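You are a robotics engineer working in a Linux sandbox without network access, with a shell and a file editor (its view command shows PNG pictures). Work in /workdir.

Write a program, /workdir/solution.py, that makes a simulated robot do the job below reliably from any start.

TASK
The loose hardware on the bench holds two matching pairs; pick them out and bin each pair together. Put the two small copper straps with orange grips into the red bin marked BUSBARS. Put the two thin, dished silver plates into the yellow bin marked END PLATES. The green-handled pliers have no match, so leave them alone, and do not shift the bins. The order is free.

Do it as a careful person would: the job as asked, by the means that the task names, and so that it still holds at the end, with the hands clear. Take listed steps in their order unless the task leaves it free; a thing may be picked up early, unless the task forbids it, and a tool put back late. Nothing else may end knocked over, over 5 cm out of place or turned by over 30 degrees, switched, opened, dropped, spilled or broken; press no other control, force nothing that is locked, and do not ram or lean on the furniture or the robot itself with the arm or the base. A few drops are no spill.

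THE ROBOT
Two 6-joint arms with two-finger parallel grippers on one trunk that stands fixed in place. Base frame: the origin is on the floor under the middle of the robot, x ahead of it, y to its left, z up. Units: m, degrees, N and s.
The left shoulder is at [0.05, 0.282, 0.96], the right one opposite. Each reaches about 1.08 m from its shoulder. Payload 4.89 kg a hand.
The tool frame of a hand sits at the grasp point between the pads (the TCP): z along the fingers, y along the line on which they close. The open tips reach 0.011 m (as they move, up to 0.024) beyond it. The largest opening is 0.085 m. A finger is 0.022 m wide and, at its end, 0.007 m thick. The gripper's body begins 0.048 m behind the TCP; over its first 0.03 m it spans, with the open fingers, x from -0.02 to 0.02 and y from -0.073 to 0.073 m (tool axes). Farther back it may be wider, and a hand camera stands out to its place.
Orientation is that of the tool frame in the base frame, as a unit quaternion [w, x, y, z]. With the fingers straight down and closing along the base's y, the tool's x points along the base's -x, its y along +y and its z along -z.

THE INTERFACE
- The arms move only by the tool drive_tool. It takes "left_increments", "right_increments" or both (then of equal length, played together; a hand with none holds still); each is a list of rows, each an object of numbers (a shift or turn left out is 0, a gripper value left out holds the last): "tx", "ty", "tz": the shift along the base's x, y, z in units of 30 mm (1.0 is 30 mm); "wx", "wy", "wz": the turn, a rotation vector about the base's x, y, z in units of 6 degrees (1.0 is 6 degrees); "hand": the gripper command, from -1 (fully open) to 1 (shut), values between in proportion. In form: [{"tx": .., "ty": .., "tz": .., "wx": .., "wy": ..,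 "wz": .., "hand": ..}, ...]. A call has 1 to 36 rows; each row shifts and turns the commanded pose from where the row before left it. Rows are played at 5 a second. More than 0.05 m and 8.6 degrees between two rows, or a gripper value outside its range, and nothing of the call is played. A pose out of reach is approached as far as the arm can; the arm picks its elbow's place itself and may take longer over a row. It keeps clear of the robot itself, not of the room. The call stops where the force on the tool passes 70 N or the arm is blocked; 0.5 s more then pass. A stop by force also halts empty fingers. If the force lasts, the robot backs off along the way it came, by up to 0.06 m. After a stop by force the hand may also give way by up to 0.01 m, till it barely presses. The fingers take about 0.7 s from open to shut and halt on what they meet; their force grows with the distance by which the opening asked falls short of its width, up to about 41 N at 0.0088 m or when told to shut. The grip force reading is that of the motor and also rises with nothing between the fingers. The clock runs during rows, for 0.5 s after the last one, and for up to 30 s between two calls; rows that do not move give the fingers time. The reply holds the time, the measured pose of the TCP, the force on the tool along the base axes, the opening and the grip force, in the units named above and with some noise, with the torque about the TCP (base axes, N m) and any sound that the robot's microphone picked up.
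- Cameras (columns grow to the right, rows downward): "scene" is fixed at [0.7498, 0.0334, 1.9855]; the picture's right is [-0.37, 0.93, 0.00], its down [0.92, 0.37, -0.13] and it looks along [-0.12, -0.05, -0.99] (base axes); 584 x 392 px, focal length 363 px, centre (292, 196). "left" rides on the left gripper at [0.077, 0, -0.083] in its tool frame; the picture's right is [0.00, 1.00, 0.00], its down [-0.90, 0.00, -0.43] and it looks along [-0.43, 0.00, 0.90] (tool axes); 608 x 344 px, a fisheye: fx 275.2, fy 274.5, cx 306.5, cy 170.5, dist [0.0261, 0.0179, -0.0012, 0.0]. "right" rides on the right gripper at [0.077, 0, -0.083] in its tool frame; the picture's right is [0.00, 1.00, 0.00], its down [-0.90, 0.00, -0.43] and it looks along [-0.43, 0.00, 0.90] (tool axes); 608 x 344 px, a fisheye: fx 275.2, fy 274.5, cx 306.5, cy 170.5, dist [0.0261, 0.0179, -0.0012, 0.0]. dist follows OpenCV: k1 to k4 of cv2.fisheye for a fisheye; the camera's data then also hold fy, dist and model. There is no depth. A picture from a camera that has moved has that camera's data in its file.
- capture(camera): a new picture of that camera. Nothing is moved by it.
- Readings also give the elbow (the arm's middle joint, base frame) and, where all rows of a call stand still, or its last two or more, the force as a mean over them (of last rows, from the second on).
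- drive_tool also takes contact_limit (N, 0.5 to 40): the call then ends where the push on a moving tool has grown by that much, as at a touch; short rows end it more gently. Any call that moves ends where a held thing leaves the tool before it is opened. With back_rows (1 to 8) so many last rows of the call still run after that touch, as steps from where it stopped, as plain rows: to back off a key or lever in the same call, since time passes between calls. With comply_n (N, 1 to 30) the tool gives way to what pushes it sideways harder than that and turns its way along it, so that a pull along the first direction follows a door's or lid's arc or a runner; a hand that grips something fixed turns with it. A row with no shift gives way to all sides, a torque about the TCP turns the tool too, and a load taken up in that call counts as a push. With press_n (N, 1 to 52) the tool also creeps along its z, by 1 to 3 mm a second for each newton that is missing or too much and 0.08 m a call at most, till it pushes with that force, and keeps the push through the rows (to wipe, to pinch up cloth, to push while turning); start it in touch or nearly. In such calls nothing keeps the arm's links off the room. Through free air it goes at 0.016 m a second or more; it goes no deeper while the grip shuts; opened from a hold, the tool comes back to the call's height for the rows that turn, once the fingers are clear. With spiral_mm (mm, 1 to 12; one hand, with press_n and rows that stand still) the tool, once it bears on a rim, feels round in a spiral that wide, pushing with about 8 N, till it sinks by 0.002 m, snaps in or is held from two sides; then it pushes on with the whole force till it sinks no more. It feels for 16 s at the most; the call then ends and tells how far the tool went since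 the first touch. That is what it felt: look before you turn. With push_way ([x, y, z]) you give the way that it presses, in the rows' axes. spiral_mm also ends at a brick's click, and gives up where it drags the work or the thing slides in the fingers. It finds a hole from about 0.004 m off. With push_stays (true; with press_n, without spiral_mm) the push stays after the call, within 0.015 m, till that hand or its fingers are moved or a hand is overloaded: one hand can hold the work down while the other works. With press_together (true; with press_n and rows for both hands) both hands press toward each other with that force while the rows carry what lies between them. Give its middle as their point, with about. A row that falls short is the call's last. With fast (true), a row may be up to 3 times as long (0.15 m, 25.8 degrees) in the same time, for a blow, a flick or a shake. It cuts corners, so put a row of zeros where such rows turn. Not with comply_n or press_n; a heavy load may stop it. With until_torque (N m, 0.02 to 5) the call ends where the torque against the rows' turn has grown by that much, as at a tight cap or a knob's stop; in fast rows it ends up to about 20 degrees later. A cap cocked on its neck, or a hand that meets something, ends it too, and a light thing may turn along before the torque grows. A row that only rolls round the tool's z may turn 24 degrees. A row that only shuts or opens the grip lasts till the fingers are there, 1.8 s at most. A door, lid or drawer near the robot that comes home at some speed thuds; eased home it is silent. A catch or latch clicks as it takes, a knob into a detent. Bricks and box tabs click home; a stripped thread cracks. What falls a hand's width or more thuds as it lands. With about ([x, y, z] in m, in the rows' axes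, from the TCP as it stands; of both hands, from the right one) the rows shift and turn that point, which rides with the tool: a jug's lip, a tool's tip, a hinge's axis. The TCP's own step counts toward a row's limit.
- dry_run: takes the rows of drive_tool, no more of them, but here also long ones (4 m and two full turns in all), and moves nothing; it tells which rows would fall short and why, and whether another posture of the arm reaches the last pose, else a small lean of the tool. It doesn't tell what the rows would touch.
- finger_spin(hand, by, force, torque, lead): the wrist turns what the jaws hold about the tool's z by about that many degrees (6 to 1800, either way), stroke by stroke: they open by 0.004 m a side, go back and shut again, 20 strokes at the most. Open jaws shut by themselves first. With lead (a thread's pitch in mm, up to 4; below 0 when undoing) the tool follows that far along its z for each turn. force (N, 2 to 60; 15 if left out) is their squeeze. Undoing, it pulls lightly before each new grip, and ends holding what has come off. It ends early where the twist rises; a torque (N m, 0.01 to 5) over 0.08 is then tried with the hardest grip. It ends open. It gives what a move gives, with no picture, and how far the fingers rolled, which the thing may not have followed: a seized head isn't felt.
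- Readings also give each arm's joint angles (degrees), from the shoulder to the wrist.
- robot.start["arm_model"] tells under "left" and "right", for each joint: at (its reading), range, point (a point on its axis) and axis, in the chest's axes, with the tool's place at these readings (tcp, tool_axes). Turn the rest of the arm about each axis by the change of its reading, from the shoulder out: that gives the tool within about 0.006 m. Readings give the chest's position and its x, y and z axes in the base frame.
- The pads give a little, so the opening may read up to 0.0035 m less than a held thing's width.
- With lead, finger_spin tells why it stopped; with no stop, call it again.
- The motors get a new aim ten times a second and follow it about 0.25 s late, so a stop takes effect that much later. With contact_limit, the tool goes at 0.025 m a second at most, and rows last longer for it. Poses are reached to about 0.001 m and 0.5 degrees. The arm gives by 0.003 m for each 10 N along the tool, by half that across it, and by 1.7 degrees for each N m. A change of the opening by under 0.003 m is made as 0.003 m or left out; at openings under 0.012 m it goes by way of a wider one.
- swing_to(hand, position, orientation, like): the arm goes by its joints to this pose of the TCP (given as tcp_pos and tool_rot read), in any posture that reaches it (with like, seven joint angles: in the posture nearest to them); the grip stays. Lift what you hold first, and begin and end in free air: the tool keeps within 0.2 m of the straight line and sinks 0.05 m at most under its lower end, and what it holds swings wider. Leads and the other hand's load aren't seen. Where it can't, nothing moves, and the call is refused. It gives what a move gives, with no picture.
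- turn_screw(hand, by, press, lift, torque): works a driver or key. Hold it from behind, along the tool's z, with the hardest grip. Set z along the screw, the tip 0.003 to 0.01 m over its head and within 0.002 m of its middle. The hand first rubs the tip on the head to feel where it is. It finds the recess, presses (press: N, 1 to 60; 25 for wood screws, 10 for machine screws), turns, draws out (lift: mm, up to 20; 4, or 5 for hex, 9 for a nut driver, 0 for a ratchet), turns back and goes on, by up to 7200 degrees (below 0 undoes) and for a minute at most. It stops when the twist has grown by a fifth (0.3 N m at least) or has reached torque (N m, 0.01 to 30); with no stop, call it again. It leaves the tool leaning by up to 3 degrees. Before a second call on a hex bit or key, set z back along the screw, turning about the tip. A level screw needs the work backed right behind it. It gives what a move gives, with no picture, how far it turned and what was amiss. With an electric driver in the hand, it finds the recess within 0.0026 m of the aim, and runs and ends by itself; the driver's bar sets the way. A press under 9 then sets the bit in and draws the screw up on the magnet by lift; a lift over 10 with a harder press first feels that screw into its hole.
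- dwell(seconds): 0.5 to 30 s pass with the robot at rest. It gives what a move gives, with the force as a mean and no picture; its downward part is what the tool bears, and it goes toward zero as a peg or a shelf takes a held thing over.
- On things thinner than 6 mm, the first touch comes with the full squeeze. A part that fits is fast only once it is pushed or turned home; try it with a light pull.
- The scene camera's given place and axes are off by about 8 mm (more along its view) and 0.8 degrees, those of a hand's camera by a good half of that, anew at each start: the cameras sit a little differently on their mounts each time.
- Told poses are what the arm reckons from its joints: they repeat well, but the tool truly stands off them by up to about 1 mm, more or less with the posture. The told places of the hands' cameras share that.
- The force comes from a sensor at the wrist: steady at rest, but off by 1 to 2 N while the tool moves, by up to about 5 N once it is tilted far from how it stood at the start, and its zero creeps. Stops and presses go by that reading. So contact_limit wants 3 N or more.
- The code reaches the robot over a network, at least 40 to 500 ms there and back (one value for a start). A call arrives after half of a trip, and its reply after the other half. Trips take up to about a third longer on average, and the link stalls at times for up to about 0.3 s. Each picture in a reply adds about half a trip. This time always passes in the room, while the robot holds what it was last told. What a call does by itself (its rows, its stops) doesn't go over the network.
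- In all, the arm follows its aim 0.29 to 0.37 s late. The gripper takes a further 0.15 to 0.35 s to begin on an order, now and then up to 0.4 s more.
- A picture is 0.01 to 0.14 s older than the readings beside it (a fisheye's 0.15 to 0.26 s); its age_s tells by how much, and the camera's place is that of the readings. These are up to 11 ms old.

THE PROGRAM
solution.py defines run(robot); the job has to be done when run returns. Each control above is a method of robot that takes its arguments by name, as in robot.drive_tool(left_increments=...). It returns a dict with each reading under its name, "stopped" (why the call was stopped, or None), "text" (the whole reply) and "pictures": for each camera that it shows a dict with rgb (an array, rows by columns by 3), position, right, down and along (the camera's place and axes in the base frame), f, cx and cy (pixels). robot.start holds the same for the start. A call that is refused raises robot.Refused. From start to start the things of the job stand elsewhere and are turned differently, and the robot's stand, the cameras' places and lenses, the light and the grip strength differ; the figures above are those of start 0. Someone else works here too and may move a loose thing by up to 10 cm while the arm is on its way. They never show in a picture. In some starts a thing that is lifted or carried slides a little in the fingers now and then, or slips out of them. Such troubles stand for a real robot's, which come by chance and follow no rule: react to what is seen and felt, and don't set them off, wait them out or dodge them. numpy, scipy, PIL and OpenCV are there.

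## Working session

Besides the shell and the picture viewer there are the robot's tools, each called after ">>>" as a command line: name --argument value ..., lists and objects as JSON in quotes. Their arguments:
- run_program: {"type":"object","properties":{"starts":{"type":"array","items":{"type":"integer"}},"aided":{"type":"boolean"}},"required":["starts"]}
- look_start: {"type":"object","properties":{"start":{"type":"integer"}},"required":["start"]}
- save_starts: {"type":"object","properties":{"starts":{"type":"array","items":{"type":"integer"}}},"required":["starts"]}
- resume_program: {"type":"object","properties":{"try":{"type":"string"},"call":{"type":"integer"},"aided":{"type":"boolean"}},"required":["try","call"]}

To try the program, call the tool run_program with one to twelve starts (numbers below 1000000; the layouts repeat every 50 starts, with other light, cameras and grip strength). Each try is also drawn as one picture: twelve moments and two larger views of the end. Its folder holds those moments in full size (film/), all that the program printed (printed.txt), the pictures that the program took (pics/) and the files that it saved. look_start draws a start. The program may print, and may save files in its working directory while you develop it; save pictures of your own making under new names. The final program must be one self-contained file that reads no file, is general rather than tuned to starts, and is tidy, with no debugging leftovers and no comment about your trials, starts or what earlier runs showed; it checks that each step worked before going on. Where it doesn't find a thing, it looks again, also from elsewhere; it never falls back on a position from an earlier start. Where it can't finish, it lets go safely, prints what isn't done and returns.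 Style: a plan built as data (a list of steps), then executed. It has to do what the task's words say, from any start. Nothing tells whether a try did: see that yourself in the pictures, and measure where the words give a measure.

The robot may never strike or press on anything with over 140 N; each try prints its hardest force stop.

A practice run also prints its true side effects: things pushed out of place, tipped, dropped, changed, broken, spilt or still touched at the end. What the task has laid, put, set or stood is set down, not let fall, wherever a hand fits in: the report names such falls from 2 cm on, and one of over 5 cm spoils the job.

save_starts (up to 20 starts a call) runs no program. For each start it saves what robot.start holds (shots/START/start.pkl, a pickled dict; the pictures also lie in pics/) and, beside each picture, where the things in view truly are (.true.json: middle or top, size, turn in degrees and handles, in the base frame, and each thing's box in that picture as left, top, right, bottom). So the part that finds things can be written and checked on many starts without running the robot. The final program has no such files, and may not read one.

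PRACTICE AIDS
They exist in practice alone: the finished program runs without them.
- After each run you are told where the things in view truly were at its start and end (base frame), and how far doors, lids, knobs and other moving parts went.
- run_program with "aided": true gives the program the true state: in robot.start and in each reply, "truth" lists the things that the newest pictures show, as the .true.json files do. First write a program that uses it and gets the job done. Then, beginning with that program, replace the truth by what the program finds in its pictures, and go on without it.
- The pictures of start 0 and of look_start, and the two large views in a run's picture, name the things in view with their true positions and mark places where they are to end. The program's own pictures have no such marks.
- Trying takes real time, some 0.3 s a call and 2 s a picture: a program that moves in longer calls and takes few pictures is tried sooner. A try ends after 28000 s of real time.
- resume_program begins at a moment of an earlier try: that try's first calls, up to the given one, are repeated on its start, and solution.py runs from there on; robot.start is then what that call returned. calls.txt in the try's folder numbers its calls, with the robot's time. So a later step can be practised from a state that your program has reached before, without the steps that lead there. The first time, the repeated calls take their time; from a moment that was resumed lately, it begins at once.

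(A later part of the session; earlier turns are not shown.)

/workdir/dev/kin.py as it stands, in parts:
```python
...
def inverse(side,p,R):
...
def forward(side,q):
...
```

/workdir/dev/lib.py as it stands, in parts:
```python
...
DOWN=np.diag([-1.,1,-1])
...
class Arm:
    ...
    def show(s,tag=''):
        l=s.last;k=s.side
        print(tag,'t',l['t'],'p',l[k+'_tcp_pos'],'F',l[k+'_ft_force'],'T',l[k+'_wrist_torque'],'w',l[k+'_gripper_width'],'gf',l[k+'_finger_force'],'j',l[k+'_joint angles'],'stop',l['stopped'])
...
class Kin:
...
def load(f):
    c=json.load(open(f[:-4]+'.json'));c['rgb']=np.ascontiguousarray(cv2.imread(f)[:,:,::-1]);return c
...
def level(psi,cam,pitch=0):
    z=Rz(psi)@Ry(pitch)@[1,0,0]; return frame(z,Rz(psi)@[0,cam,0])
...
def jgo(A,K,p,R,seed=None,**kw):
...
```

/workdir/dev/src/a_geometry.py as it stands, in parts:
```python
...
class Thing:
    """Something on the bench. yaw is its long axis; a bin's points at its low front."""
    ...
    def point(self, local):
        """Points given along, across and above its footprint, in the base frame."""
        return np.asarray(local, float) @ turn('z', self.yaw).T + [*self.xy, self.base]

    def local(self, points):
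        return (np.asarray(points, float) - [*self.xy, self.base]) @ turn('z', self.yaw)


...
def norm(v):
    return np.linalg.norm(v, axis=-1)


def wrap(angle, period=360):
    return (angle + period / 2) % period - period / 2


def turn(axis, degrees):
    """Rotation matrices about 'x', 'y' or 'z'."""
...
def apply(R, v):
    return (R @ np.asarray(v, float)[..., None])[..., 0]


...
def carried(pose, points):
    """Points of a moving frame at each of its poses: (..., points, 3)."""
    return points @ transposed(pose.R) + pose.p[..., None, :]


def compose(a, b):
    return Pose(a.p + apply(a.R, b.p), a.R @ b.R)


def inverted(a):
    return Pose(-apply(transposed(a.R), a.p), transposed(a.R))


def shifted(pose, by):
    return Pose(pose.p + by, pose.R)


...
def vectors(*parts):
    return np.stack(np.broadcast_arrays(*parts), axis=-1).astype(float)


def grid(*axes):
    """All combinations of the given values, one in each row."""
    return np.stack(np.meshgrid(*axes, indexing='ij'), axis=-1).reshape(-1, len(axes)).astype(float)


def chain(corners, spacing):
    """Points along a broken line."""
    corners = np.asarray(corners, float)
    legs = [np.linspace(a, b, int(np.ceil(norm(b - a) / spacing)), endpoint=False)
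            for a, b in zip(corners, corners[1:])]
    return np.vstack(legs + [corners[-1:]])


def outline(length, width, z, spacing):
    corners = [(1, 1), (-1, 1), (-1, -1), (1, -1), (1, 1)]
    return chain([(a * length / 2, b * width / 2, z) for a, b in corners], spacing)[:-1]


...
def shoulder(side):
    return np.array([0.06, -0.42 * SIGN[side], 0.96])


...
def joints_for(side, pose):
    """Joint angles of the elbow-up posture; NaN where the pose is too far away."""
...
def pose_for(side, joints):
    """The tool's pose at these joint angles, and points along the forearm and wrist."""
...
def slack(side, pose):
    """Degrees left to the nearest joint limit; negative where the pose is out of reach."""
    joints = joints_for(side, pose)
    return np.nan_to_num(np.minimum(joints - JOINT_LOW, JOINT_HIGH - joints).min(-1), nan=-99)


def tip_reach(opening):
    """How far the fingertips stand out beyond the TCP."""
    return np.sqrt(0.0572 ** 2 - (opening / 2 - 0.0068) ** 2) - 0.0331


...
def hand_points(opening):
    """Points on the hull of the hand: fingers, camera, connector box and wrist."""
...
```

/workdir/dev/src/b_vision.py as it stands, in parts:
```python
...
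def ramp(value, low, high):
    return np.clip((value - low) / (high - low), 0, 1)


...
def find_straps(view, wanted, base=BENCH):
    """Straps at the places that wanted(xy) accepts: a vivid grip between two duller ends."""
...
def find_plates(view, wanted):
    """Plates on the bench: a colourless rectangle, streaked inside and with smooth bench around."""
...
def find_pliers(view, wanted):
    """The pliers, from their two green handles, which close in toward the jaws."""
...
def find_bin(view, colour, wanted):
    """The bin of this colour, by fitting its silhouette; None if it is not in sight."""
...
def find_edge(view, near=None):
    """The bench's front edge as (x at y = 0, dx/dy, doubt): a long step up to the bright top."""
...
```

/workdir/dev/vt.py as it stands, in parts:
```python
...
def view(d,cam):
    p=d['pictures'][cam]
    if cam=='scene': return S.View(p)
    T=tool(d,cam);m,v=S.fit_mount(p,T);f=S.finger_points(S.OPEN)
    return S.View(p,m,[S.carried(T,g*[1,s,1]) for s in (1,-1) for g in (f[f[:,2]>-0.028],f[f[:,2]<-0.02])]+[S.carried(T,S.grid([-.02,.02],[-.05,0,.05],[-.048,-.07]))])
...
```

View /workdir/dev/z.png

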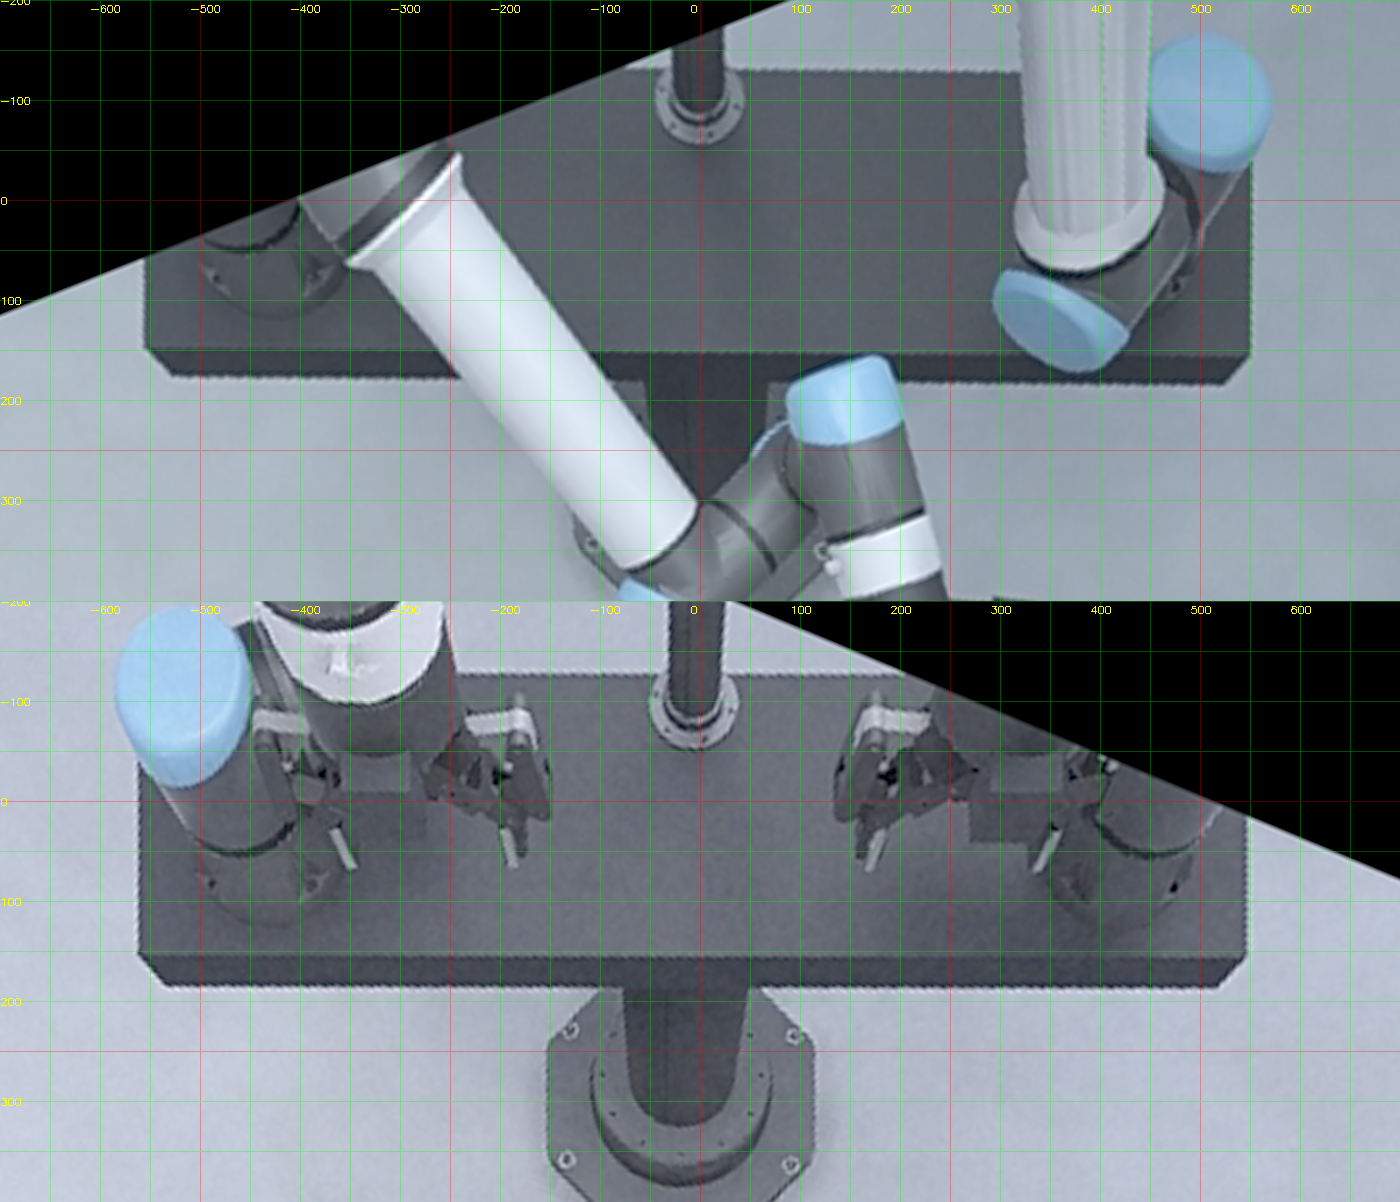

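```bash
cd /workdir; cat dev/lib.py dev/kin.py > solution.py; cat >> solution.py <<'E'
import re
def row(d,w): return dict(zip(['tx','ty','tz','wx','wy','wz'],map(float,list(np.array(d)/.03)+list(np.array(w)/6))))
def run(robot):
    A=Arm(robot,'right');K=Kin(robot.start,'right')
    B=Arm(robot,'left');KB=Kin(robot.start,'left')
    jgo(B,KB,[0.35,0.6,1.22],DOWN);B.show()
    for cam in (1,-1):
      jgo(A,K,[0.53,0.15,1.0],level(25,cam),seed=inverse('right',np.array([0.53,0.15,1.0]),level(25,cam)));A.show()
      for psi in [0,15,30,45,60]:
        for y in [0.05,0.15,0.25,0.35]:
            R=level(psi,cam);p=np.array([0.52,y,0.863])
            rows=[row(p-A.p,Rot.from_matrix(R@A.R.T).as_rotvec(degrees=True))]+[row([-0.005,0,0],[0,0,0])]*30
            t=robot.dry_run(right_increments=rows)['text']
            m=re.search(r'rows? (\d+)',t);n=int(m.group(1)) if m else 99
            pp=p-[0.005*(n-2),0,0];q=inverse('right',pp,R);L=forward('right',q)[2]
            print(cam,psi,y,'last ok x %.3f'%pp[0],q.round(0),'f,v,w x',L[1:,0].round(3),t[:150].replace('\n',' '))
E
```

```text
(no output)
```

>>> run_program --starts '[0]' --aided true

```text
start 0: the program ran to its end; ended at 23 s after 46 calls; force stops 0; side effects: none; picture: runs/017_start0/film.png
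truly, at the start (base frame, m): copper busbar middle [0.795, 0.319, 0.867], turned 110.0 degrees; parts bin middle [0.929, 0.102, 0.922], turned 4.0 degrees; copper busbar middle [0.624, -0.133, 0.867], turned -110.0 degrees; end plate middle [0.695, 0.086, 0.863], turned -169.0 degrees; parts bin middle [0.92, -0.131, 0.922], turned -90.0 degrees; end plate middle [0.754, -0.321, 0.863], turned -103.0 degrees
truly, at the end (base frame, m): copper busbar middle [0.795, 0.319, 0.867], turned 110.0 degrees; parts bin middle [0.929, 0.102, 0.922], turned 4.0 degrees; copper busbar middle [0.624, -0.133, 0.867], turned -110.0 degrees; end plate middle [0.695, 0.086, 0.863], turned -169.0 degrees; parts bin middle [0.92, -0.131, 0.922], turned -90.0 degrees; end plate middle [0.754, -0.321, 0.863], turned -103.0 degrees; pliers middle [0.721, 0.431, 0.868], turned 0.0 degrees
the arm would meet th
-1 30 0.05 last ok x 0.415 [ 47.  63. 121. 274. 107. -90.] f,v,w x [0.303 0.205 0.205] right hand would fall short: row 23, 24, 25, 26, 27, 28, 29, 30, 31 (row 23: the arm would meet the robot's body; short by 0.005 m and 0.0 degrees; an
-1 30 0.15 last ok x 0.415 [ 56.  64. 106. 259. 116. -90.] f,v,w x [0.316 0.205 0.205] right hand would fall short: row 23, 24, 25, 26, 27, 28, 29, 30, 31 (row 23: the arm would meet the robot's body; short by 0.003 m and 0.0 degrees; an
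-1 30 0.25 last ok x 0.415 [ 62.  68.  88. 246. 122. -90.] f,v,w x [0.323 0.205 0.205] right hand would fall short: row 23, 24, 25, 26, 27, 28, 29, 30, 31 (row 23: the arm would meet the robot's body; short by 0.004 m and 0.0 degrees; an
-1 30 0.35 last ok x 0.415 [ 66.  75.  67. 232. 126. -90.] f,v,w x [0.328 0.205 0.205] right hand would fall short: row 23, 24, 25, 26, 27, 28, 29, 30, 31 (row 23: the arm would meet the robot's body; short by 0.004 m and 0.0 degrees; no
-1 45 0.05 last ok x 0.460 [ 32.  63. 121. 274.  77. -90.] f,v,w x [0.359 0.289 0.289] right hand would fall short: row 14, 15, 16, 17, 18, 19, 20, 21, 22, 23, 24, 25, 26, 27, 28, 29, 30, 31 (row 14: joint 4 at its end (1 is at the shoul
-1 45 0.15 last ok x 0.375 [ 52.  63. 114. 266.  97. -90.] f,v,w x [0.309 0.204 0.204] right hand would fall short: row 31 (row 31: the arm would meet the robot's body; short by 0.005 m and 0.0 degrees; another posture of the arm reaches
-1 45 0.25 last ok x 0.375 [ 59.  65.  98. 253. 104. -90.] f,v,w x [0.319 0.204 0.204] right hand would fall short: row 31 (row 31: the arm would meet the robot's body; short by 0.005 m and 0.0 degrees; another posture of the arm reaches
-1 45 0.35 last ok x 0.375 [ 64.  71.  79. 239. 109. -90.] f,v,w x [0.324 0.204 0.204] right hand would fall short: row 31 (row 31: the arm would meet the robot's body; short by 0.006 m and 0.0 degrees; another posture of the arm reaches
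-1 60 0.05 last ok x 0.455 [ 23.  63. 121. 274.  53. -90.] f,v,w x [0.386 0.334 0.334] right hand would fall short: row 15, 16, 17, 18, 19, 20, 21, 22, 23, 24, 25, 26, 27, 28, 29, 30, 31 (row 15: joint 4 at its end (1 is at the shoulder)
-1 60 0.15 last ok x 0.035 [ 92.  63. 119. 272. 122. -90.] f,v,w x [ 0.048 -0.086 -0.086] every row is in reach
-1 60 0.25 last ok x 0.035 [ 91.  64. 104. 258. 121. -90.] f,v,w x [ 0.048 -0.086 -0.086] every row is in reach
-1 60 0.35 last ok x 0.035 [ 91.  68.  86. 245. 121. -90.] f,v,w x [ 0.048 -0.086 -0.086] every row is in reach
```

```bash
cd /workdir; cut -c1-90 runs/017_start0/printed.txt | head -24; grep -o "(row.*" runs/017_start0/printed.txt | cut -c1-60 | head -20
```

```text
 t 4.0 p [0.3499, 0.6, 1.2192] F [0.5, -0.5, 0.2] T [0.07, 0.07, 0.01] w 0.0853 gf 0.0 j [
 t 10.8 p [0.5309, 0.1512, 1.0004] F [2.7, 5.6, 4.6] T [-0.23, 0.54, -0.58] w 0.0853 gf 0.
1 0 0.05 last ok x 0.445 [ 57.  64. 102. 257. 147.  90.] f,v,w x [0.316 0.203 0.203] right
1 0 0.15 last ok x 0.445 [ 63.  69.  85. 243. 153.  90.] f,v,w x [0.322 0.203 0.203] right
1 0 0.25 last ok x 0.460 [ 66.  77.  61. 228. 156.  90.] f,v,w x [0.34  0.218 0.218] right
1 0 0.35 last ok x 0.525 [ 64. 100.   9. 199. 154.  90.] f,v,w x [0.404 0.283 0.283] right
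1 15 0.05 last ok x 0.435 [ 53.  63. 113. 265. 128.  90.] f,v,w x [0.308 0.201 0.201] righ
1 15 0.15 last ok x 0.435 [ 60.  66.  96. 252. 135.  90.] f,v,w x [0.317 0.201 0.201] righ
1 15 0.25 last ok x 0.435 [ 64.  71.  77. 238. 139.  90.] f,v,w x [0.322 0.201 0.201] righ
1 15 0.35 last ok x 0.470 [ 65.  82.  49. 221. 140.  90.] f,v,w x [0.358 0.236 0.236] righ
1 30 0.05 last ok x 0.420 [ 46.  63. 120. 273. 106.  90.] f,v,w x [0.307 0.21  0.21 ] righ
1 30 0.15 last ok x 0.410 [ 56.  64. 106. 260. 116.  90.] f,v,w x [0.312 0.2   0.2  ] righ
1 30 0.25 last ok x 0.415 [ 62.  68.  88. 246. 122.  90.] f,v,w x [0.323 0.205 0.205] righ
1 30 0.35 last ok x 0.415 [ 66.  75.  67. 232. 126.  90.] f,v,w x [0.328 0.205 0.205] righ
1 45 0.05 last ok x 0.470 [ 31.  63. 120. 273.  76.  90.] f,v,w x [0.368 0.299 0.299] righ
1 45 0.15 last ok x 0.375 [ 52.  63. 114. 266.  97.  90.] f,v,w x [0.309 0.204 0.204] righ
1 45 0.25 last ok x 0.375 [ 59.  65.  98. 253. 104.  90.] f,v,w x [0.319 0.204 0.204] righ
1 45 0.35 last ok x 0.375 [ 64.  71.  79. 239. 109.  90.] f,v,w x [0.324 0.204 0.204] righ
1 60 0.05 last ok x 0.460 [ 22.  63. 120. 273.  52.  90.] f,v,w x [0.39  0.339 0.339] righ
1 60 0.15 last ok x 0.035 [ 92.  63. 119. 272. 122.  90.] f,v,w x [ 0.048 -0.086 -0.086] e
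1 60 0.25 last ok x 0.035 [ 91.  64. 104. 258. 121.  90.] f,v,w x [ 0.048 -0.086 -0.086] e
1 60 0.35 last ok x 0.035 [ 91.  68.  86. 245. 121.  90.] f,v,w x [ 0.048 -0.086 -0.086] e
 t 20.3 p [0.53, 0.1498, 1.0001] F [2.3, 5.4, 4.1] T [-0.18, 0.5, -0.59] w 0.0853 gf 0.0 j
-1 0 0.05 last ok x 0.445 [ 57.  64. 102. 257. 147. -90.] f,v,w x [0.316 0.203 0.203] righ
(row 17: the arm would meet the robot's body; short by 0.0
(row 17: the arm would meet the robot's body; short by 0.0
(row 14: the arm would meet the robot's body; 
(row 19: the arm would meet the robot's body; short by 0.006
(row 19: the arm would meet the robot's body; short by 0.007
(row 19: the arm would meet the robot's body; short by 0.007
(row 12: the arm would meet the other 
(row 22: joint 4 at its end (1 is at the shoulder); short by
(row 24: the arm would meet the robot's body; short by 0.008
(row 23: the arm would meet the robot's body; short by 0.003
(row 23: the arm would meet the robot's body; short by 0.003
(row 12: joint 4 at its end (1 is at t
(row 31: the arm would meet the robot's body; short by 0.004
(row 31: the arm would meet the robot's body; short by 0.005
(row 31: the arm would meet the robot's body; short by 0.005
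(row 14: joint 4 at its end (1 is at the shoul
(row 17: the arm would meet the robot's body; short by 0.0
(row 17: the arm would meet the robot's body; short by 0.0
(row 14: the arm would meet the robot's body; 
(row 19: the arm would meet the robot's body; short by 0.007
```

```bash
cd /workdir; cat > dev/src/c_world.py <<'E'
# ---------------------------------------------------------------- what is known of the bench

Solid = namedtuple('Solid', 'centre half yaw')
ROBOT_BEAM = Solid((0.0, 0.0, 0.6), (0.16, 0.56, 0.2), 0)
LINK_RADIUS = 0.055


def block(thing, along, across, height):
    """A box in a thing's own frame, given by its two ends in each direction."""
    ends = np.array([along, across, height], float)
    return Solid(thing.point(ends.mean(1)), np.abs(ends[:, 1] - ends[:, 0]) / 2, thing.yaw)


def walls(bin_, back):
    """A bin's walls for work inside it; they are thick outward so that nothing reaches through."""
    far, tall = 0.17, (-0.1, BIN_RIM)
    sides = [block(bin_, (-far, 0.118), (s * BIN_SIDE, s * 0.12), tall) for s in (1, -1)]
    posts = [block(bin_, (BIN_FRONT, 0.118), (s * (BIN_SIDE - 0.008), s * 0.12), tall) for s in (1, -1)]
    return sides + posts + [block(bin_, (-far, -back), (-0.12, 0.12), tall),
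                            block(bin_, (BIN_FRONT, far), (-0.12, 0.12), (-0.1, BIN_LIP))]


def clearance(points, solids):
    """Smallest gap between the points (last but one axis) and the solids; negative inside."""
    x, y, z = np.moveaxis(np.asarray(points, np.float32), -1, 0)
    gap = np.ones(x.shape[:-1])
    for centre, half, yaw in solids:
        c, s, dx, dy = np.cos(np.radians(yaw)), np.sin(np.radians(yaw)), x - centre[0], y - centre[1]
        flat = np.maximum(np.abs(c * dx + s * dy) - half[0], np.abs(c * dy - s * dx) - half[1])
        gap = np.minimum(gap, np.maximum(flat, np.abs(z - centre[2]) - half[2]).min(-1))
    return gap


class World:
    """The bench edge and the things, each as its most telling picture showed it."""

    def __init__(self):
        self.edge = None
        self.things = []
        self.refuted = []          # far sightings that a close look did not bear out

    def depth(self, points):
        """How far behind the bench's front edge the points are."""
        points = np.asarray(points)
        return points[..., 0] - self.edge[0] - self.edge[1] * points[..., 1]

    def spots(self, depth, y):
        return vectors(self.edge[0] + self.edge[1] * y + depth, y)

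    def of_kind(self, *kinds):
        return [thing for thing in self.things if thing.kind in kinds]

    def bin(self, colour):
        return next(iter(self.of_kind(colour)), None)

    def bin_at(self, xy):
        for bin_ in self.of_kind('red', 'yellow'):
            if np.all(np.abs(bin_.local([*xy, 0])[:2]) < (BIN_BACK, BIN_SIDE)):
                return bin_
        return None

    def is_binned(self, thing):
        bin_ = self.bin_at(thing.xy)
        return bin_ is not None and bin_.kind == BIN_FOR[thing.kind]

    def unsorted(self, kind):
        return [thing for thing in self.of_kind(kind) if not self.is_binned(thing)]

    def count_binned(self, kind):
        return len(self.of_kind(kind)) - len(self.unsorted(kind))

    def bench(self):
        return self.zone(0, 0)

    def zone(self, depth, height):
        """Everything behind that depth and below that height."""
        return Solid((self.edge[0] + depth + 1, 0, BENCH + height - 0.5), (1, 2, 0.5),
                     -np.degrees(np.arctan(self.edge[1])))

    def solids(self, skip=None, inside=None, room=LANE):
        """All that stands on the bench. Within the bin `inside` only its walls and contents count."""
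        solids = [self.zone(0.56, 0.25)] + (walls(inside, BIN_LEDGE) if inside else [self.zone(room, 0.15)])
        for thing in self.things:
            if thing is not skip and thing is not inside:
                length, width = np.array(SIZE[thing.kind][:2]) / 2 + min(thing.doubt, 0.01)
                solids.append(block(thing, (-length, length), (-width, width), (-0.1, SIZE[thing.kind][2])))
        return solids

    def learn(self, view):
        """Takes in a picture and returns the things that it showed."""
        edge = find_edge(view, self.edge and self.depth(view.eye * [0, 1, 0]) * -1)
        if edge and (self.edge is None or edge[2] < max(0.005, self.edge[2])):
            self.edge = edge
        if self.edge is None:
            return []

        def on_bench(xy):
            return -0.02 < self.depth(xy) < 0.55 and abs(xy[1]) < 0.85

        def in_lane(xy):
            return on_bench(xy) and self.depth(xy) < LANE + 0.1 and self.bin_at(xy) is None

        seen = []
        for colour in BIN_FOR.values():
            seen += self.merge(view, find_bin(view, colour, on_bench, self.bin(colour)), 1.0)
        straps = find_straps(view, lambda xy: in_lane(xy) or self.bin_at(xy) is not None)
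        for strap in straps:
            strap.base = BENCH + (BIN_FLOOR if self.bin_at(strap.xy) else 0)
        return (seen + self.merge(view, straps, 0.14) + self.merge(view, find_plates(view, in_lane), 0.14)
                + self.merge(view, find_pliers(view, in_lane), 1.0))

    def merge(self, view, found, within):
        """Matches sightings to known things, nearest first; the rest are new."""
        found = [new for new in found if view.calibrated
                 or all(new.kind != old.kind or norm(new.xy - old.xy) > 0.05 for old in self.refuted)]
        pairs = [(norm(new.xy - old.xy), new, old) for new in found for old in self.of_kind(new.kind)
                 if new.kind != 'plate' or self.bin_at(old.xy) is None]
        seen = []
        for distance, new, old in sorted(pairs, key=lambda pair: pair[0]):
            if distance < within and new in found and old not in seen:
                found.remove(new)
                seen.append(old)
                if new.doubt < max(0.004, old.doubt) or distance > 2.5 * (new.doubt + old.doubt):
                    old.xy, old.yaw, old.doubt, old.base = new.xy, new.yaw, new.doubt, new.base
        self.things += found
        return seen + found


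E
cat > dev/src/d_plan.py <<'E'
# ---------------------------------------------------------------- choosing poses and paths

Pick = namedtuple('Pick', 'cost side hover pose opening width relay')
Place = namedtuple('Place', 'cost hover pose thing')
Slide = namedtuple('Slide', 'cost side hover pose path')
Pinch = namedtuple('Pinch', 'cost side approach pose grip')
Lay = namedtuple('Lay', 'cost way across stages')

SLIDE_OPENING, PINCH_OPENING = 0.04, 0.045
PLATE_KEPT = 0.030             # how far behind the edge an overhanging plate's middle stays
TURN_RATE = 190                # degrees that a plate follows the fingers for each metre it slides
ENTRY_PITCH, STAND_PITCH, ENTRY_FOOT = 60, 52, 0.082
# While it is lowered, the plate's top end rests on the lower pad:
# the plate's slope, the hand's pitch, the opening, and how much of the pad lies under the plate.
LOWERING = np.array([(46, 54, 0.030, 0.026), (38, 58, 0.040, 0.028), (30, 62, 0.045, 0.028),
                     (22, 67, 0.050, 0.027), (15, 72, 0.055, 0.022), (10, 74, 0.060, 0.016)])


def heading(v):
    return np.degrees(np.arctan2(v[..., 1], v[..., 0]))


def other(side):
    return 'left' if side == 'right' else 'right'


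def frame_of(thing):
    """A loose thing's pose, at its middle."""
    return Pose(thing.point([0, 0, SIZE[thing.kind][2] / 2]), turn('z', thing.yaw))


def hull_of(kind):
    """Points on the edges of a loose thing, about its middle."""
    length, width, height = SIZE[kind]
    return np.vstack([outline(length, width, z, 0.012) for z in (-height / 2, height / 2)])


def backed(pose, distance):
    """The pose drawn back along the fingers."""
    return Pose(pose.p - np.asarray(distance)[..., None] * pose.R[..., 2], pose.R)


def between(a, b, count):
    """Poses on the straight way from a to b, without a itself."""
    share = np.linspace(0, 1, count + 1)[1:, None]
    swing = Rotation.from_matrix(b.R @ a.R.T).as_rotvec()
    return Pose(a.p + share * (b.p - a.p), Rotation.from_rotvec(share * swing).as_matrix() @ a.R)


def link_gap(side, joints, solids):
    """Clearance of the forearm and wrist from the solids, the robot's beam and its other shoulder."""
    neighbour = Solid(shoulder(other(side)), (0.13, 0.2, 0.1), 0)
    links = pose_for(side, np.nan_to_num(joints))[1]
    return clearance(links, [ROBOT_BEAM, neighbour] + solids) - LINK_RADIUS


def strain(side, pose):
    """A cost that grows toward the joint limits and is infinite beyond them."""
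    left = slack(side, pose)
    return np.where(left > 0, ramp(left, 12, 0) ** 2, np.inf)


def effort(side, pose, now):
    """A small cost for the way from the arm's present joint angles."""
    return np.nan_to_num(np.abs(joints_for(side, pose) - now[side]).max(-1)) / 400


def crowding(gap, least, roomy):
    return np.where(gap > least, 2 * ramp(gap, roomy, least) ** 2, np.inf)


def cheapest(costs, extra, batch=150):
    """Index and total of the best candidate; the dear extra(indices) is asked only while it can matter."""
    order = np.argsort(costs)[:np.isfinite(costs).sum()]
    best, total = None, np.inf
    for first in range(0, len(order), batch):
        some = order[first:first + batch]
        if costs[some[0]] >= total:
            break
        totals = costs[some] + extra(some)
        if totals.min() < total:
            best, total = some[np.argmin(totals)], totals.min()
    return best, total


def best_of(options):
    return min((option for option in options if option), key=lambda option: option.cost, default=None)


def hover_over(world, side, pose, body, skip, least, rise=None):
    """The nearest pose back along the fingers, or along rise, that is clear of everything."""
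    solids = world.solids(skip) + [world.bench()]
    for distance in np.arange(least, 0.3, 0.02):
        hover = backed(pose, distance) if rise is None else shifted(pose, distance * rise)
        if slack(side, hover) <= 0:
            return None
        if clearance(carried(hover, body), solids) > 0.027:
            return hover
    return None


def plan_route(world, side, start, goal, body, skip=None):
    """Legs of joint angles that take the hand, with the points `body`, through free air."""
    solids = world.solids(skip) + [world.bench()]
    needed = min(0.025, *(clearance(carried(pose, body), solids) - 0.004 for pose in (start, goal)))

    def raised(pose, height):
        inward = (shoulder(side) - pose.p) * [1, 1, 0]
        return shifted(pose, height * UP + inward * max(0.0, norm(inward) - 0.8))

    heights = sorted(itertools.product((0, 0.06, 0.12, 0.2), repeat=2), key=sum)
    stops = [[raised(pose, h) for pose, h in zip((start, goal), pair) if h] for pair in heights]
    stops += [vias[:1] + [Pose(np.array([0.55, (start.p[1] + goal.p[1]) / 2, 1.25]), DOWN)] + vias[1:]
              for vias in stops]
    for vias in stops:
        if any(slack(side, pose) <= 0 for pose in vias):
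            continue
        corners = [joints_for(side, pose) for pose in [start] + vias + [goal]]
        joints = chain(corners, 3)
        if (clearance(carried(pose_for(side, joints)[0], body), solids).min() > needed
                and link_gap(side, joints, solids).min() > 0):
            yield list(zip(corners, corners[1:]))


def plan_viewpoint(world, side, points, now, body, avoid=()):
    """A pose from which the hand's camera has the points in sight, as steeply and closely as may be."""
    target = (points.min(0) + points.max(0)) / 2
    yaw, lean, distance, aim = grid(np.arange(0, 360, 15), [0, 12, 24, 36],
                                    np.arange(0.2, 0.55, 0.04), [6, 13, 20]).T
    outward = heading(target - shoulder(side))
    R = turn('z', outward) @ turn('y', -lean) @ turn('z', yaw - outward) @ DOWN
    eye = target + apply(R @ turn('y', -aim), -UP) * distance[:, None]
    poses = Pose(eye - apply(R, CAMERA), R)
    rays = (points - eye[:, None]) @ R
    pitch, sideways = heading(rays[..., [2, 0]] * [1, -1]), heading(vectors(rays[..., 2], np.abs(rays[..., 1])))
    unseen = np.mean((pitch < -6) | (pitch > 31) | (sideways > 48), -1)
    height, aside = eye[:, 2] - BENCH, norm(eye[:, :2] - target[:2])
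    costs = 8 * unseen + 4 * (height + 2 * aside ** 2 / height) + strain(side, poses) + effort(side, poses, now)
    costs += sum(2 * ramp(norm(eye - earlier), 0.15, 0) for earlier in avoid)
    solids = world.solids() + [world.bench()]
    best, cost = cheapest(costs, lambda i: crowding(clearance(carried(one(poses, i), body), solids), 0.03, 0.04))
    return None if best is None else Place(cost, one(poses, best), one(poses, best), side)


def plan_place(world, side, strap, grip, width, bin_, now):
    """Where and how to set a held strap down: in the bin or, with none, where both arms reach it."""
    if bin_:
        spots = bin_.point(grid(np.linspace(-0.06, 0.06, 7), [-0.025, 0, 0.025], [BIN_FLOOR]))
        spot_cost = norm(spots[:, :2] - bin_.point([0, 0, 0])[:2] - 0.04 * np.sign(0)) * 0
    else:
        spots = world.spots(*grid([0.07, 0.11, 0.15], np.linspace(-0.3, 0.3, 13)).T)
        spots = np.column_stack([spots, np.full(len(spots), BENCH)])
        spot_cost = 3 * np.abs(spots[:, 1])
    leans = np.vstack([[0, 0], grid([8, 16, 24, 32], np.arange(0, 360, 45))])
    spot, yaw, lean = grid(np.arange(len(spots)), np.arange(0, 360, 15), np.arange(len(leans))).astype(int).T
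    yaw = yaw + (bin_.yaw if bin_ else 0)
    tilt, toward = leans[lean].T
    R = turn('z', yaw + toward) @ turn('y', tilt) @ turn('z', -toward)
    release = width + 0.012
    hand = np.vstack([hand_points(width), hand_points(release)])
    body = np.vstack([hand, carried(grip, hull_of('strap'))])
    lowest = (carried(inverted(grip), body) @ R[:len(leans), 2].T).min(0)[lean]
    middles = Pose(spots[spot] + (0.002 - lowest)[:, None] * UP, R)
    poses = compose(middles, inverted(grip))
    drop = -lowest - SIZE['strap'][2] / 2
    costs = np.where(drop < 0.014, 60 * drop + tilt / 30 + spot_cost[spot], np.inf)
    costs += strain(side, poses) + strain(side, backed(poses, 0.17)) + effort(side, poses, now)
    solids = world.solids(strap, bin_)

    def extra(some):
        sweep = carried(backed(one(poses, some), np.array([0, 0.025, 0.06, 0.1])[:, None]), body)
        return crowding(clearance(sweep, solids).min(0), 0.005, 0.02)

    best, cost = cheapest(costs, extra)
    if best is None:
        return None
    pose = one(poses, best)
    hover = hover_over(world, side, pose, body, strap, 0.07)
    laid = Thing('strap', middles.p[best, :2], heading(R[best, :, 0]), 0.006, spots[0, 2])
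    return hover and Place(cost, hover, pose, laid)


def strap_grasps(world, side, strap, now):
    """Ways to pinch a strap by its grip, across or end to end, the cheapest first."""
    inside = world.bin_at(strap.xy)
    solids = world.solids(strap, inside, max(LANE, world.depth(strap.xy) + 0.095))
    picks = []
    for yaw, lean, roll, play in grid([0, 90, 180, 270], [0, -12, 12, -24, 24], [0, -10, 10], [0.026, 0.015]):
        across = yaw % 180 == 0
        width = SIZE['strap'][1] if across else GRIP_LENGTH
        R = turn('z', strap.yaw + yaw) @ turn('y', lean) @ turn('x', roll) @ DOWN
        hand = np.vstack([hand_points(width), hand_points(width + play)])
        height = (0.003 if across else TAB_HEIGHT + 0.002) - (hand @ R[2]).min()
        rise = (height - 0.008) / -R[2, 2]
        pose = Pose(strap.point([0, 0, 0.008]) - rise * R[:, 2], R)
        cost = (0 if across else 0.5) + abs(lean) / 30 + abs(roll) / 10 + 0.6 * (play < 0.02)
        cost += strain(side, pose) + effort(side, pose, now)
        if np.isfinite(cost) and (across or not roll):
            sweep = carried(backed(pose, np.array([0, 0.025, 0.06, 0.1])), hand)
            cost += crowding(clearance(sweep, solids).min(), 0.002, 0.015)
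            hover = np.isfinite(cost) and hover_over(world, side, pose, hand, strap, 0.1)
            if hover:
                picks.append(Pick(cost, side, hover, pose, width + play, width, False))
    return sorted(picks, key=lambda pick: pick.cost)


def plan_pick(world, strap, now):
    """The best grasp from which the strap gets into its bin; else one that brings it to the other arm."""
    bin_ = world.bin(BIN_FOR['strap'])
    grasps = [pick for side in SIGN for pick in strap_grasps(world, side, strap, now)[:6]]
    best = None
    for pick in sorted(grasps, key=lambda pick: pick.cost):
        if best and best.cost < pick.cost + 0.5:
            break
        grip = compose(inverted(pick.pose), frame_of(strap))
        place = plan_place(world, pick.side, strap, grip, pick.width, bin_, {pick.side: joints_for(pick.side, pick.pose)})
        if place:
            best = best_of([best, pick._replace(cost=pick.cost + place.cost)])
    return best or best_of(pick._replace(relay=True) for pick in grasps)


def plate_grip(skew, roll, bite):
    """The plate's pose in a hand that pinches its end: skewed in its plane, `bite` deep."""
    R = turn('z', skew) @ turn('y', 90) @ turn('z', roll)
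    tool = Pose([-SIZE['plate'][0] / 2, 0, 0] + np.asarray(bite - tip_reach(0.006))[..., None] * R[..., 2], R)
    return inverted(tool)


def foot_frame(bin_, way, across, along, floor):
    """Frame at a standing plate's foot, facing the end wall; way is 1 for the front, -1 for the back."""
    return Pose(bin_.point([way * along, across, floor]), turn('z', bin_.yaw + 90 - 90 * way))


def standing(foot, pitch, grip):
    """The hand's pose when the plate in it stands on this foot at this pitch."""
    length, _, height = SIZE['plate']
    R = foot.R @ turn('y', pitch)
    return compose(Pose(foot.p - apply(R, [length / 2, 0, -height / 2]), R), inverted(grip))


def propping(foot, grip, slope, pitch, opening, under):
    """The open hand's pose when the plate's top end rests on its lower pad."""
    length, tool = SIZE['plate'][0], inverted(grip)
    fingers = tool.R[:, 2]
    aside = tool.p[1] - fingers[1] / fingers[0] * (tool.p[0] + length / 2)
    top = Pose(foot.p + apply(foot.R @ turn('y', slope), [-length, 0, 0]), foot.R @ turn('y', pitch))
    return compose(top, Pose([0, aside, opening / 2] + (under - tip_reach(opening)) * fingers, tool.R))


def wall_distance(way):
    return BIN_FRONT if way > 0 else BIN_BACK


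def floor_under(world, point):
    """Height of the bin's floor at a point, with the plates that already lie there."""
    length, width, height = SIZE['plate']
    return BIN_FLOOR + height * sum(np.all(np.abs(plate.local(point)[:2]) < (length / 2, width / 2 + 0.03))
                                    for plate in world.of_kind('plate') if world.is_binned(plate))


def entry_poses(world, bin_, lay, grip):
    """The hand's poses with the plate's foot over the rim and on the floor, clear of the end wall."""
    floor = floor_under(world, bin_.point([lay.way * ENTRY_FOOT, lay.across, 0]))
    return [standing(foot_frame(bin_, lay.way, lay.across, ENTRY_FOOT, z), ENTRY_PITCH, grip)
            for z in (0.18, floor)]


def plan_lay(world, side, plate, grip, ways=(1, -1)):
    """How to stand a held plate against an end wall of its bin and lower it as far as the hand fits."""
    bin_ = world.bin(BIN_FOR['plate'])
    solids = world.solids(plate, bin_)
    shut, options = hand_points(0.006), []
    for way, across in itertools.product(ways, (0, -0.008, 0.008)):
        lay = Lay(0, way, across, [])
        above, entered = entry_poses(world, bin_, lay, grip)
        foot = foot_frame(bin_, way, across, wall_distance(way) - 0.003, BIN_FLOOR)
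        gripped = [above, *(shifted(entered, z * UP) for z in (0, 0.03, 0.06)), standing(foot, STAND_PITCH, grip)]
        gripped = Pose(*map(np.array, zip(*gripped)))
        cost = abs(across) * 40 + strain(side, gripped).max()
        if not np.isfinite(cost):
            continue
        cost += crowding(clearance(carried(gripped, shut), solids).min(), 0.004, 0.012)
        for spread in (0, 1, 2):
            stages, tight = [], 0.0
            for i, stage in enumerate(LOWERING):
                stage = stage + np.array([0, 3, 0.011, 0]) * spread * min(1, i / 2)
                pose = propping(foot, grip, *stage)
                leaving = Pose(*map(np.array, zip(pose, *way_out(pose))))
                gap = clearance(carried(leaving, hand_points(stage[2])), solids).min()
                if gap < 0.005 or slack(side, leaving).min() <= 0:
                    break
                stages.append(stage)
                tight = max(tight, 0.3 * crowding(gap, 0.005, 0.012) + 0.5 * strain(side, leaving).max())
                options.append(Lay(cost + tight + 0.15 * spread + (stage[0] / 20) ** 2, way, across, list(stages)))
    return best_of(option for option in options if np.isfinite(option.cost))


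def way_out(pose):
    """Poses by which the hand slips out from under a lowered plate and leaves the bin."""
    clear = backed(pose, 0.035)
    return [clear] + [Pose(np.array([*clear.p[:2], BENCH + z]), pose.R) for z in (0.16, 0.22)]


def pinch_options(world, plate):
    """For each arm, the grips that can be laid into the bin, with what that costs."""
    options = []
    for side, skew, roll in itertools.product(SIGN, (0, -10, 10, -20, 20, -30, 30), (90, -90)):
        lay = plan_lay(world, side, plate, plate_grip(skew, roll, 0.025))
        if lay:
            options.append((lay.cost + abs(skew) / 20, side, skew, roll))
    return sorted(options)


def pinch_costs(world, side, middles, skew, roll):
    """Costs, poses, starting shifts and bites for pinching plates that lie at these poses."""
    bites = np.array([0.026, 0.022, 0.018])[:, None]
    poses = compose(middles, inverted(plate_grip(np.full(bites.shape, skew), roll, bites)))
    poses = Pose(poses.p, np.broadcast_to(poses.R, poses.p.shape + (3,)))
    hand = np.vstack([hand_points(0.006), hand_points(PINCH_OPENING)])
    costs = 40 * (0.026 - bites) + crowding(clearance(carried(poses, hand), [world.bench()]), 0.005, 0.012)
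    costs = costs + strain(side, poses) + crowding(link_gap(side, joints_for(side, poses), [world.bench()]), 0, 0.02)
    best = np.argmin(costs, 0), np.arange(len(middles.p))
    poses, costs, bites = one(poses, best), costs[best], bites[best[0], 0]
    along_edge = np.array([world.edge[1], 1, 0])
    starts = np.stack(np.broadcast_arrays(-(bites[:, None] + 0.018) * poses.R[..., 2],
                                          0.09 * along_edge, -0.09 * along_edge))
    begun = Pose(poses.p + starts, np.broadcast_to(poses.R, starts.shape + (3,)))
    extra = [[0], [0.3], [0.3]] + 0.5 * strain(side, begun) + 0.5 * strain(side, shifted(begun, 0.12 * UP))
    extra += crowding(link_gap(side, joints_for(side, begun), [world.bench()]), 0, 0.01)
    best = np.argmin(extra, 0), np.arange(len(middles.p))
    return costs + extra[best], poses, starts[best], bites


def plan_pinch(world, plate, options):
    """How to pinch a plate that overhangs the edge; None if it does not lie right for that."""
    middle = frame_of(Thing('plate', plate.xy, wrap(plate.yaw, 180)))
    solids, pinches = world.solids(plate), []
    for cost, side, skew, roll in options:
        costs, poses, starts, bites = pinch_costs(world, side, Pose(middle.p[None], middle.R[None]), skew, roll)
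        pose = one(poses, 0)
        start = shifted(pose, starts[0])
        gap = clearance(carried(between(start, pose, 4), hand_points(PINCH_OPENING)), solids).min()
        if np.isfinite(costs[0]) and gap > 0.005:
            pinches.append(Pinch(cost + costs[0], side, start, pose, plate_grip(skew, roll, bites[0])))
    return best_of(pinches)


def slide_paths(world, plate, goals, rng, count=6000, points=40):
    """Random broken lines from the plate to the goals (y, yaw), turning it no faster than it follows."""
    goal = rng.integers(len(goals), size=count)
    end = world.spots(PLATE_KEPT, goals[goal, 0])
    twist = wrap(goals[goal, 1] - plate.yaw, 180)
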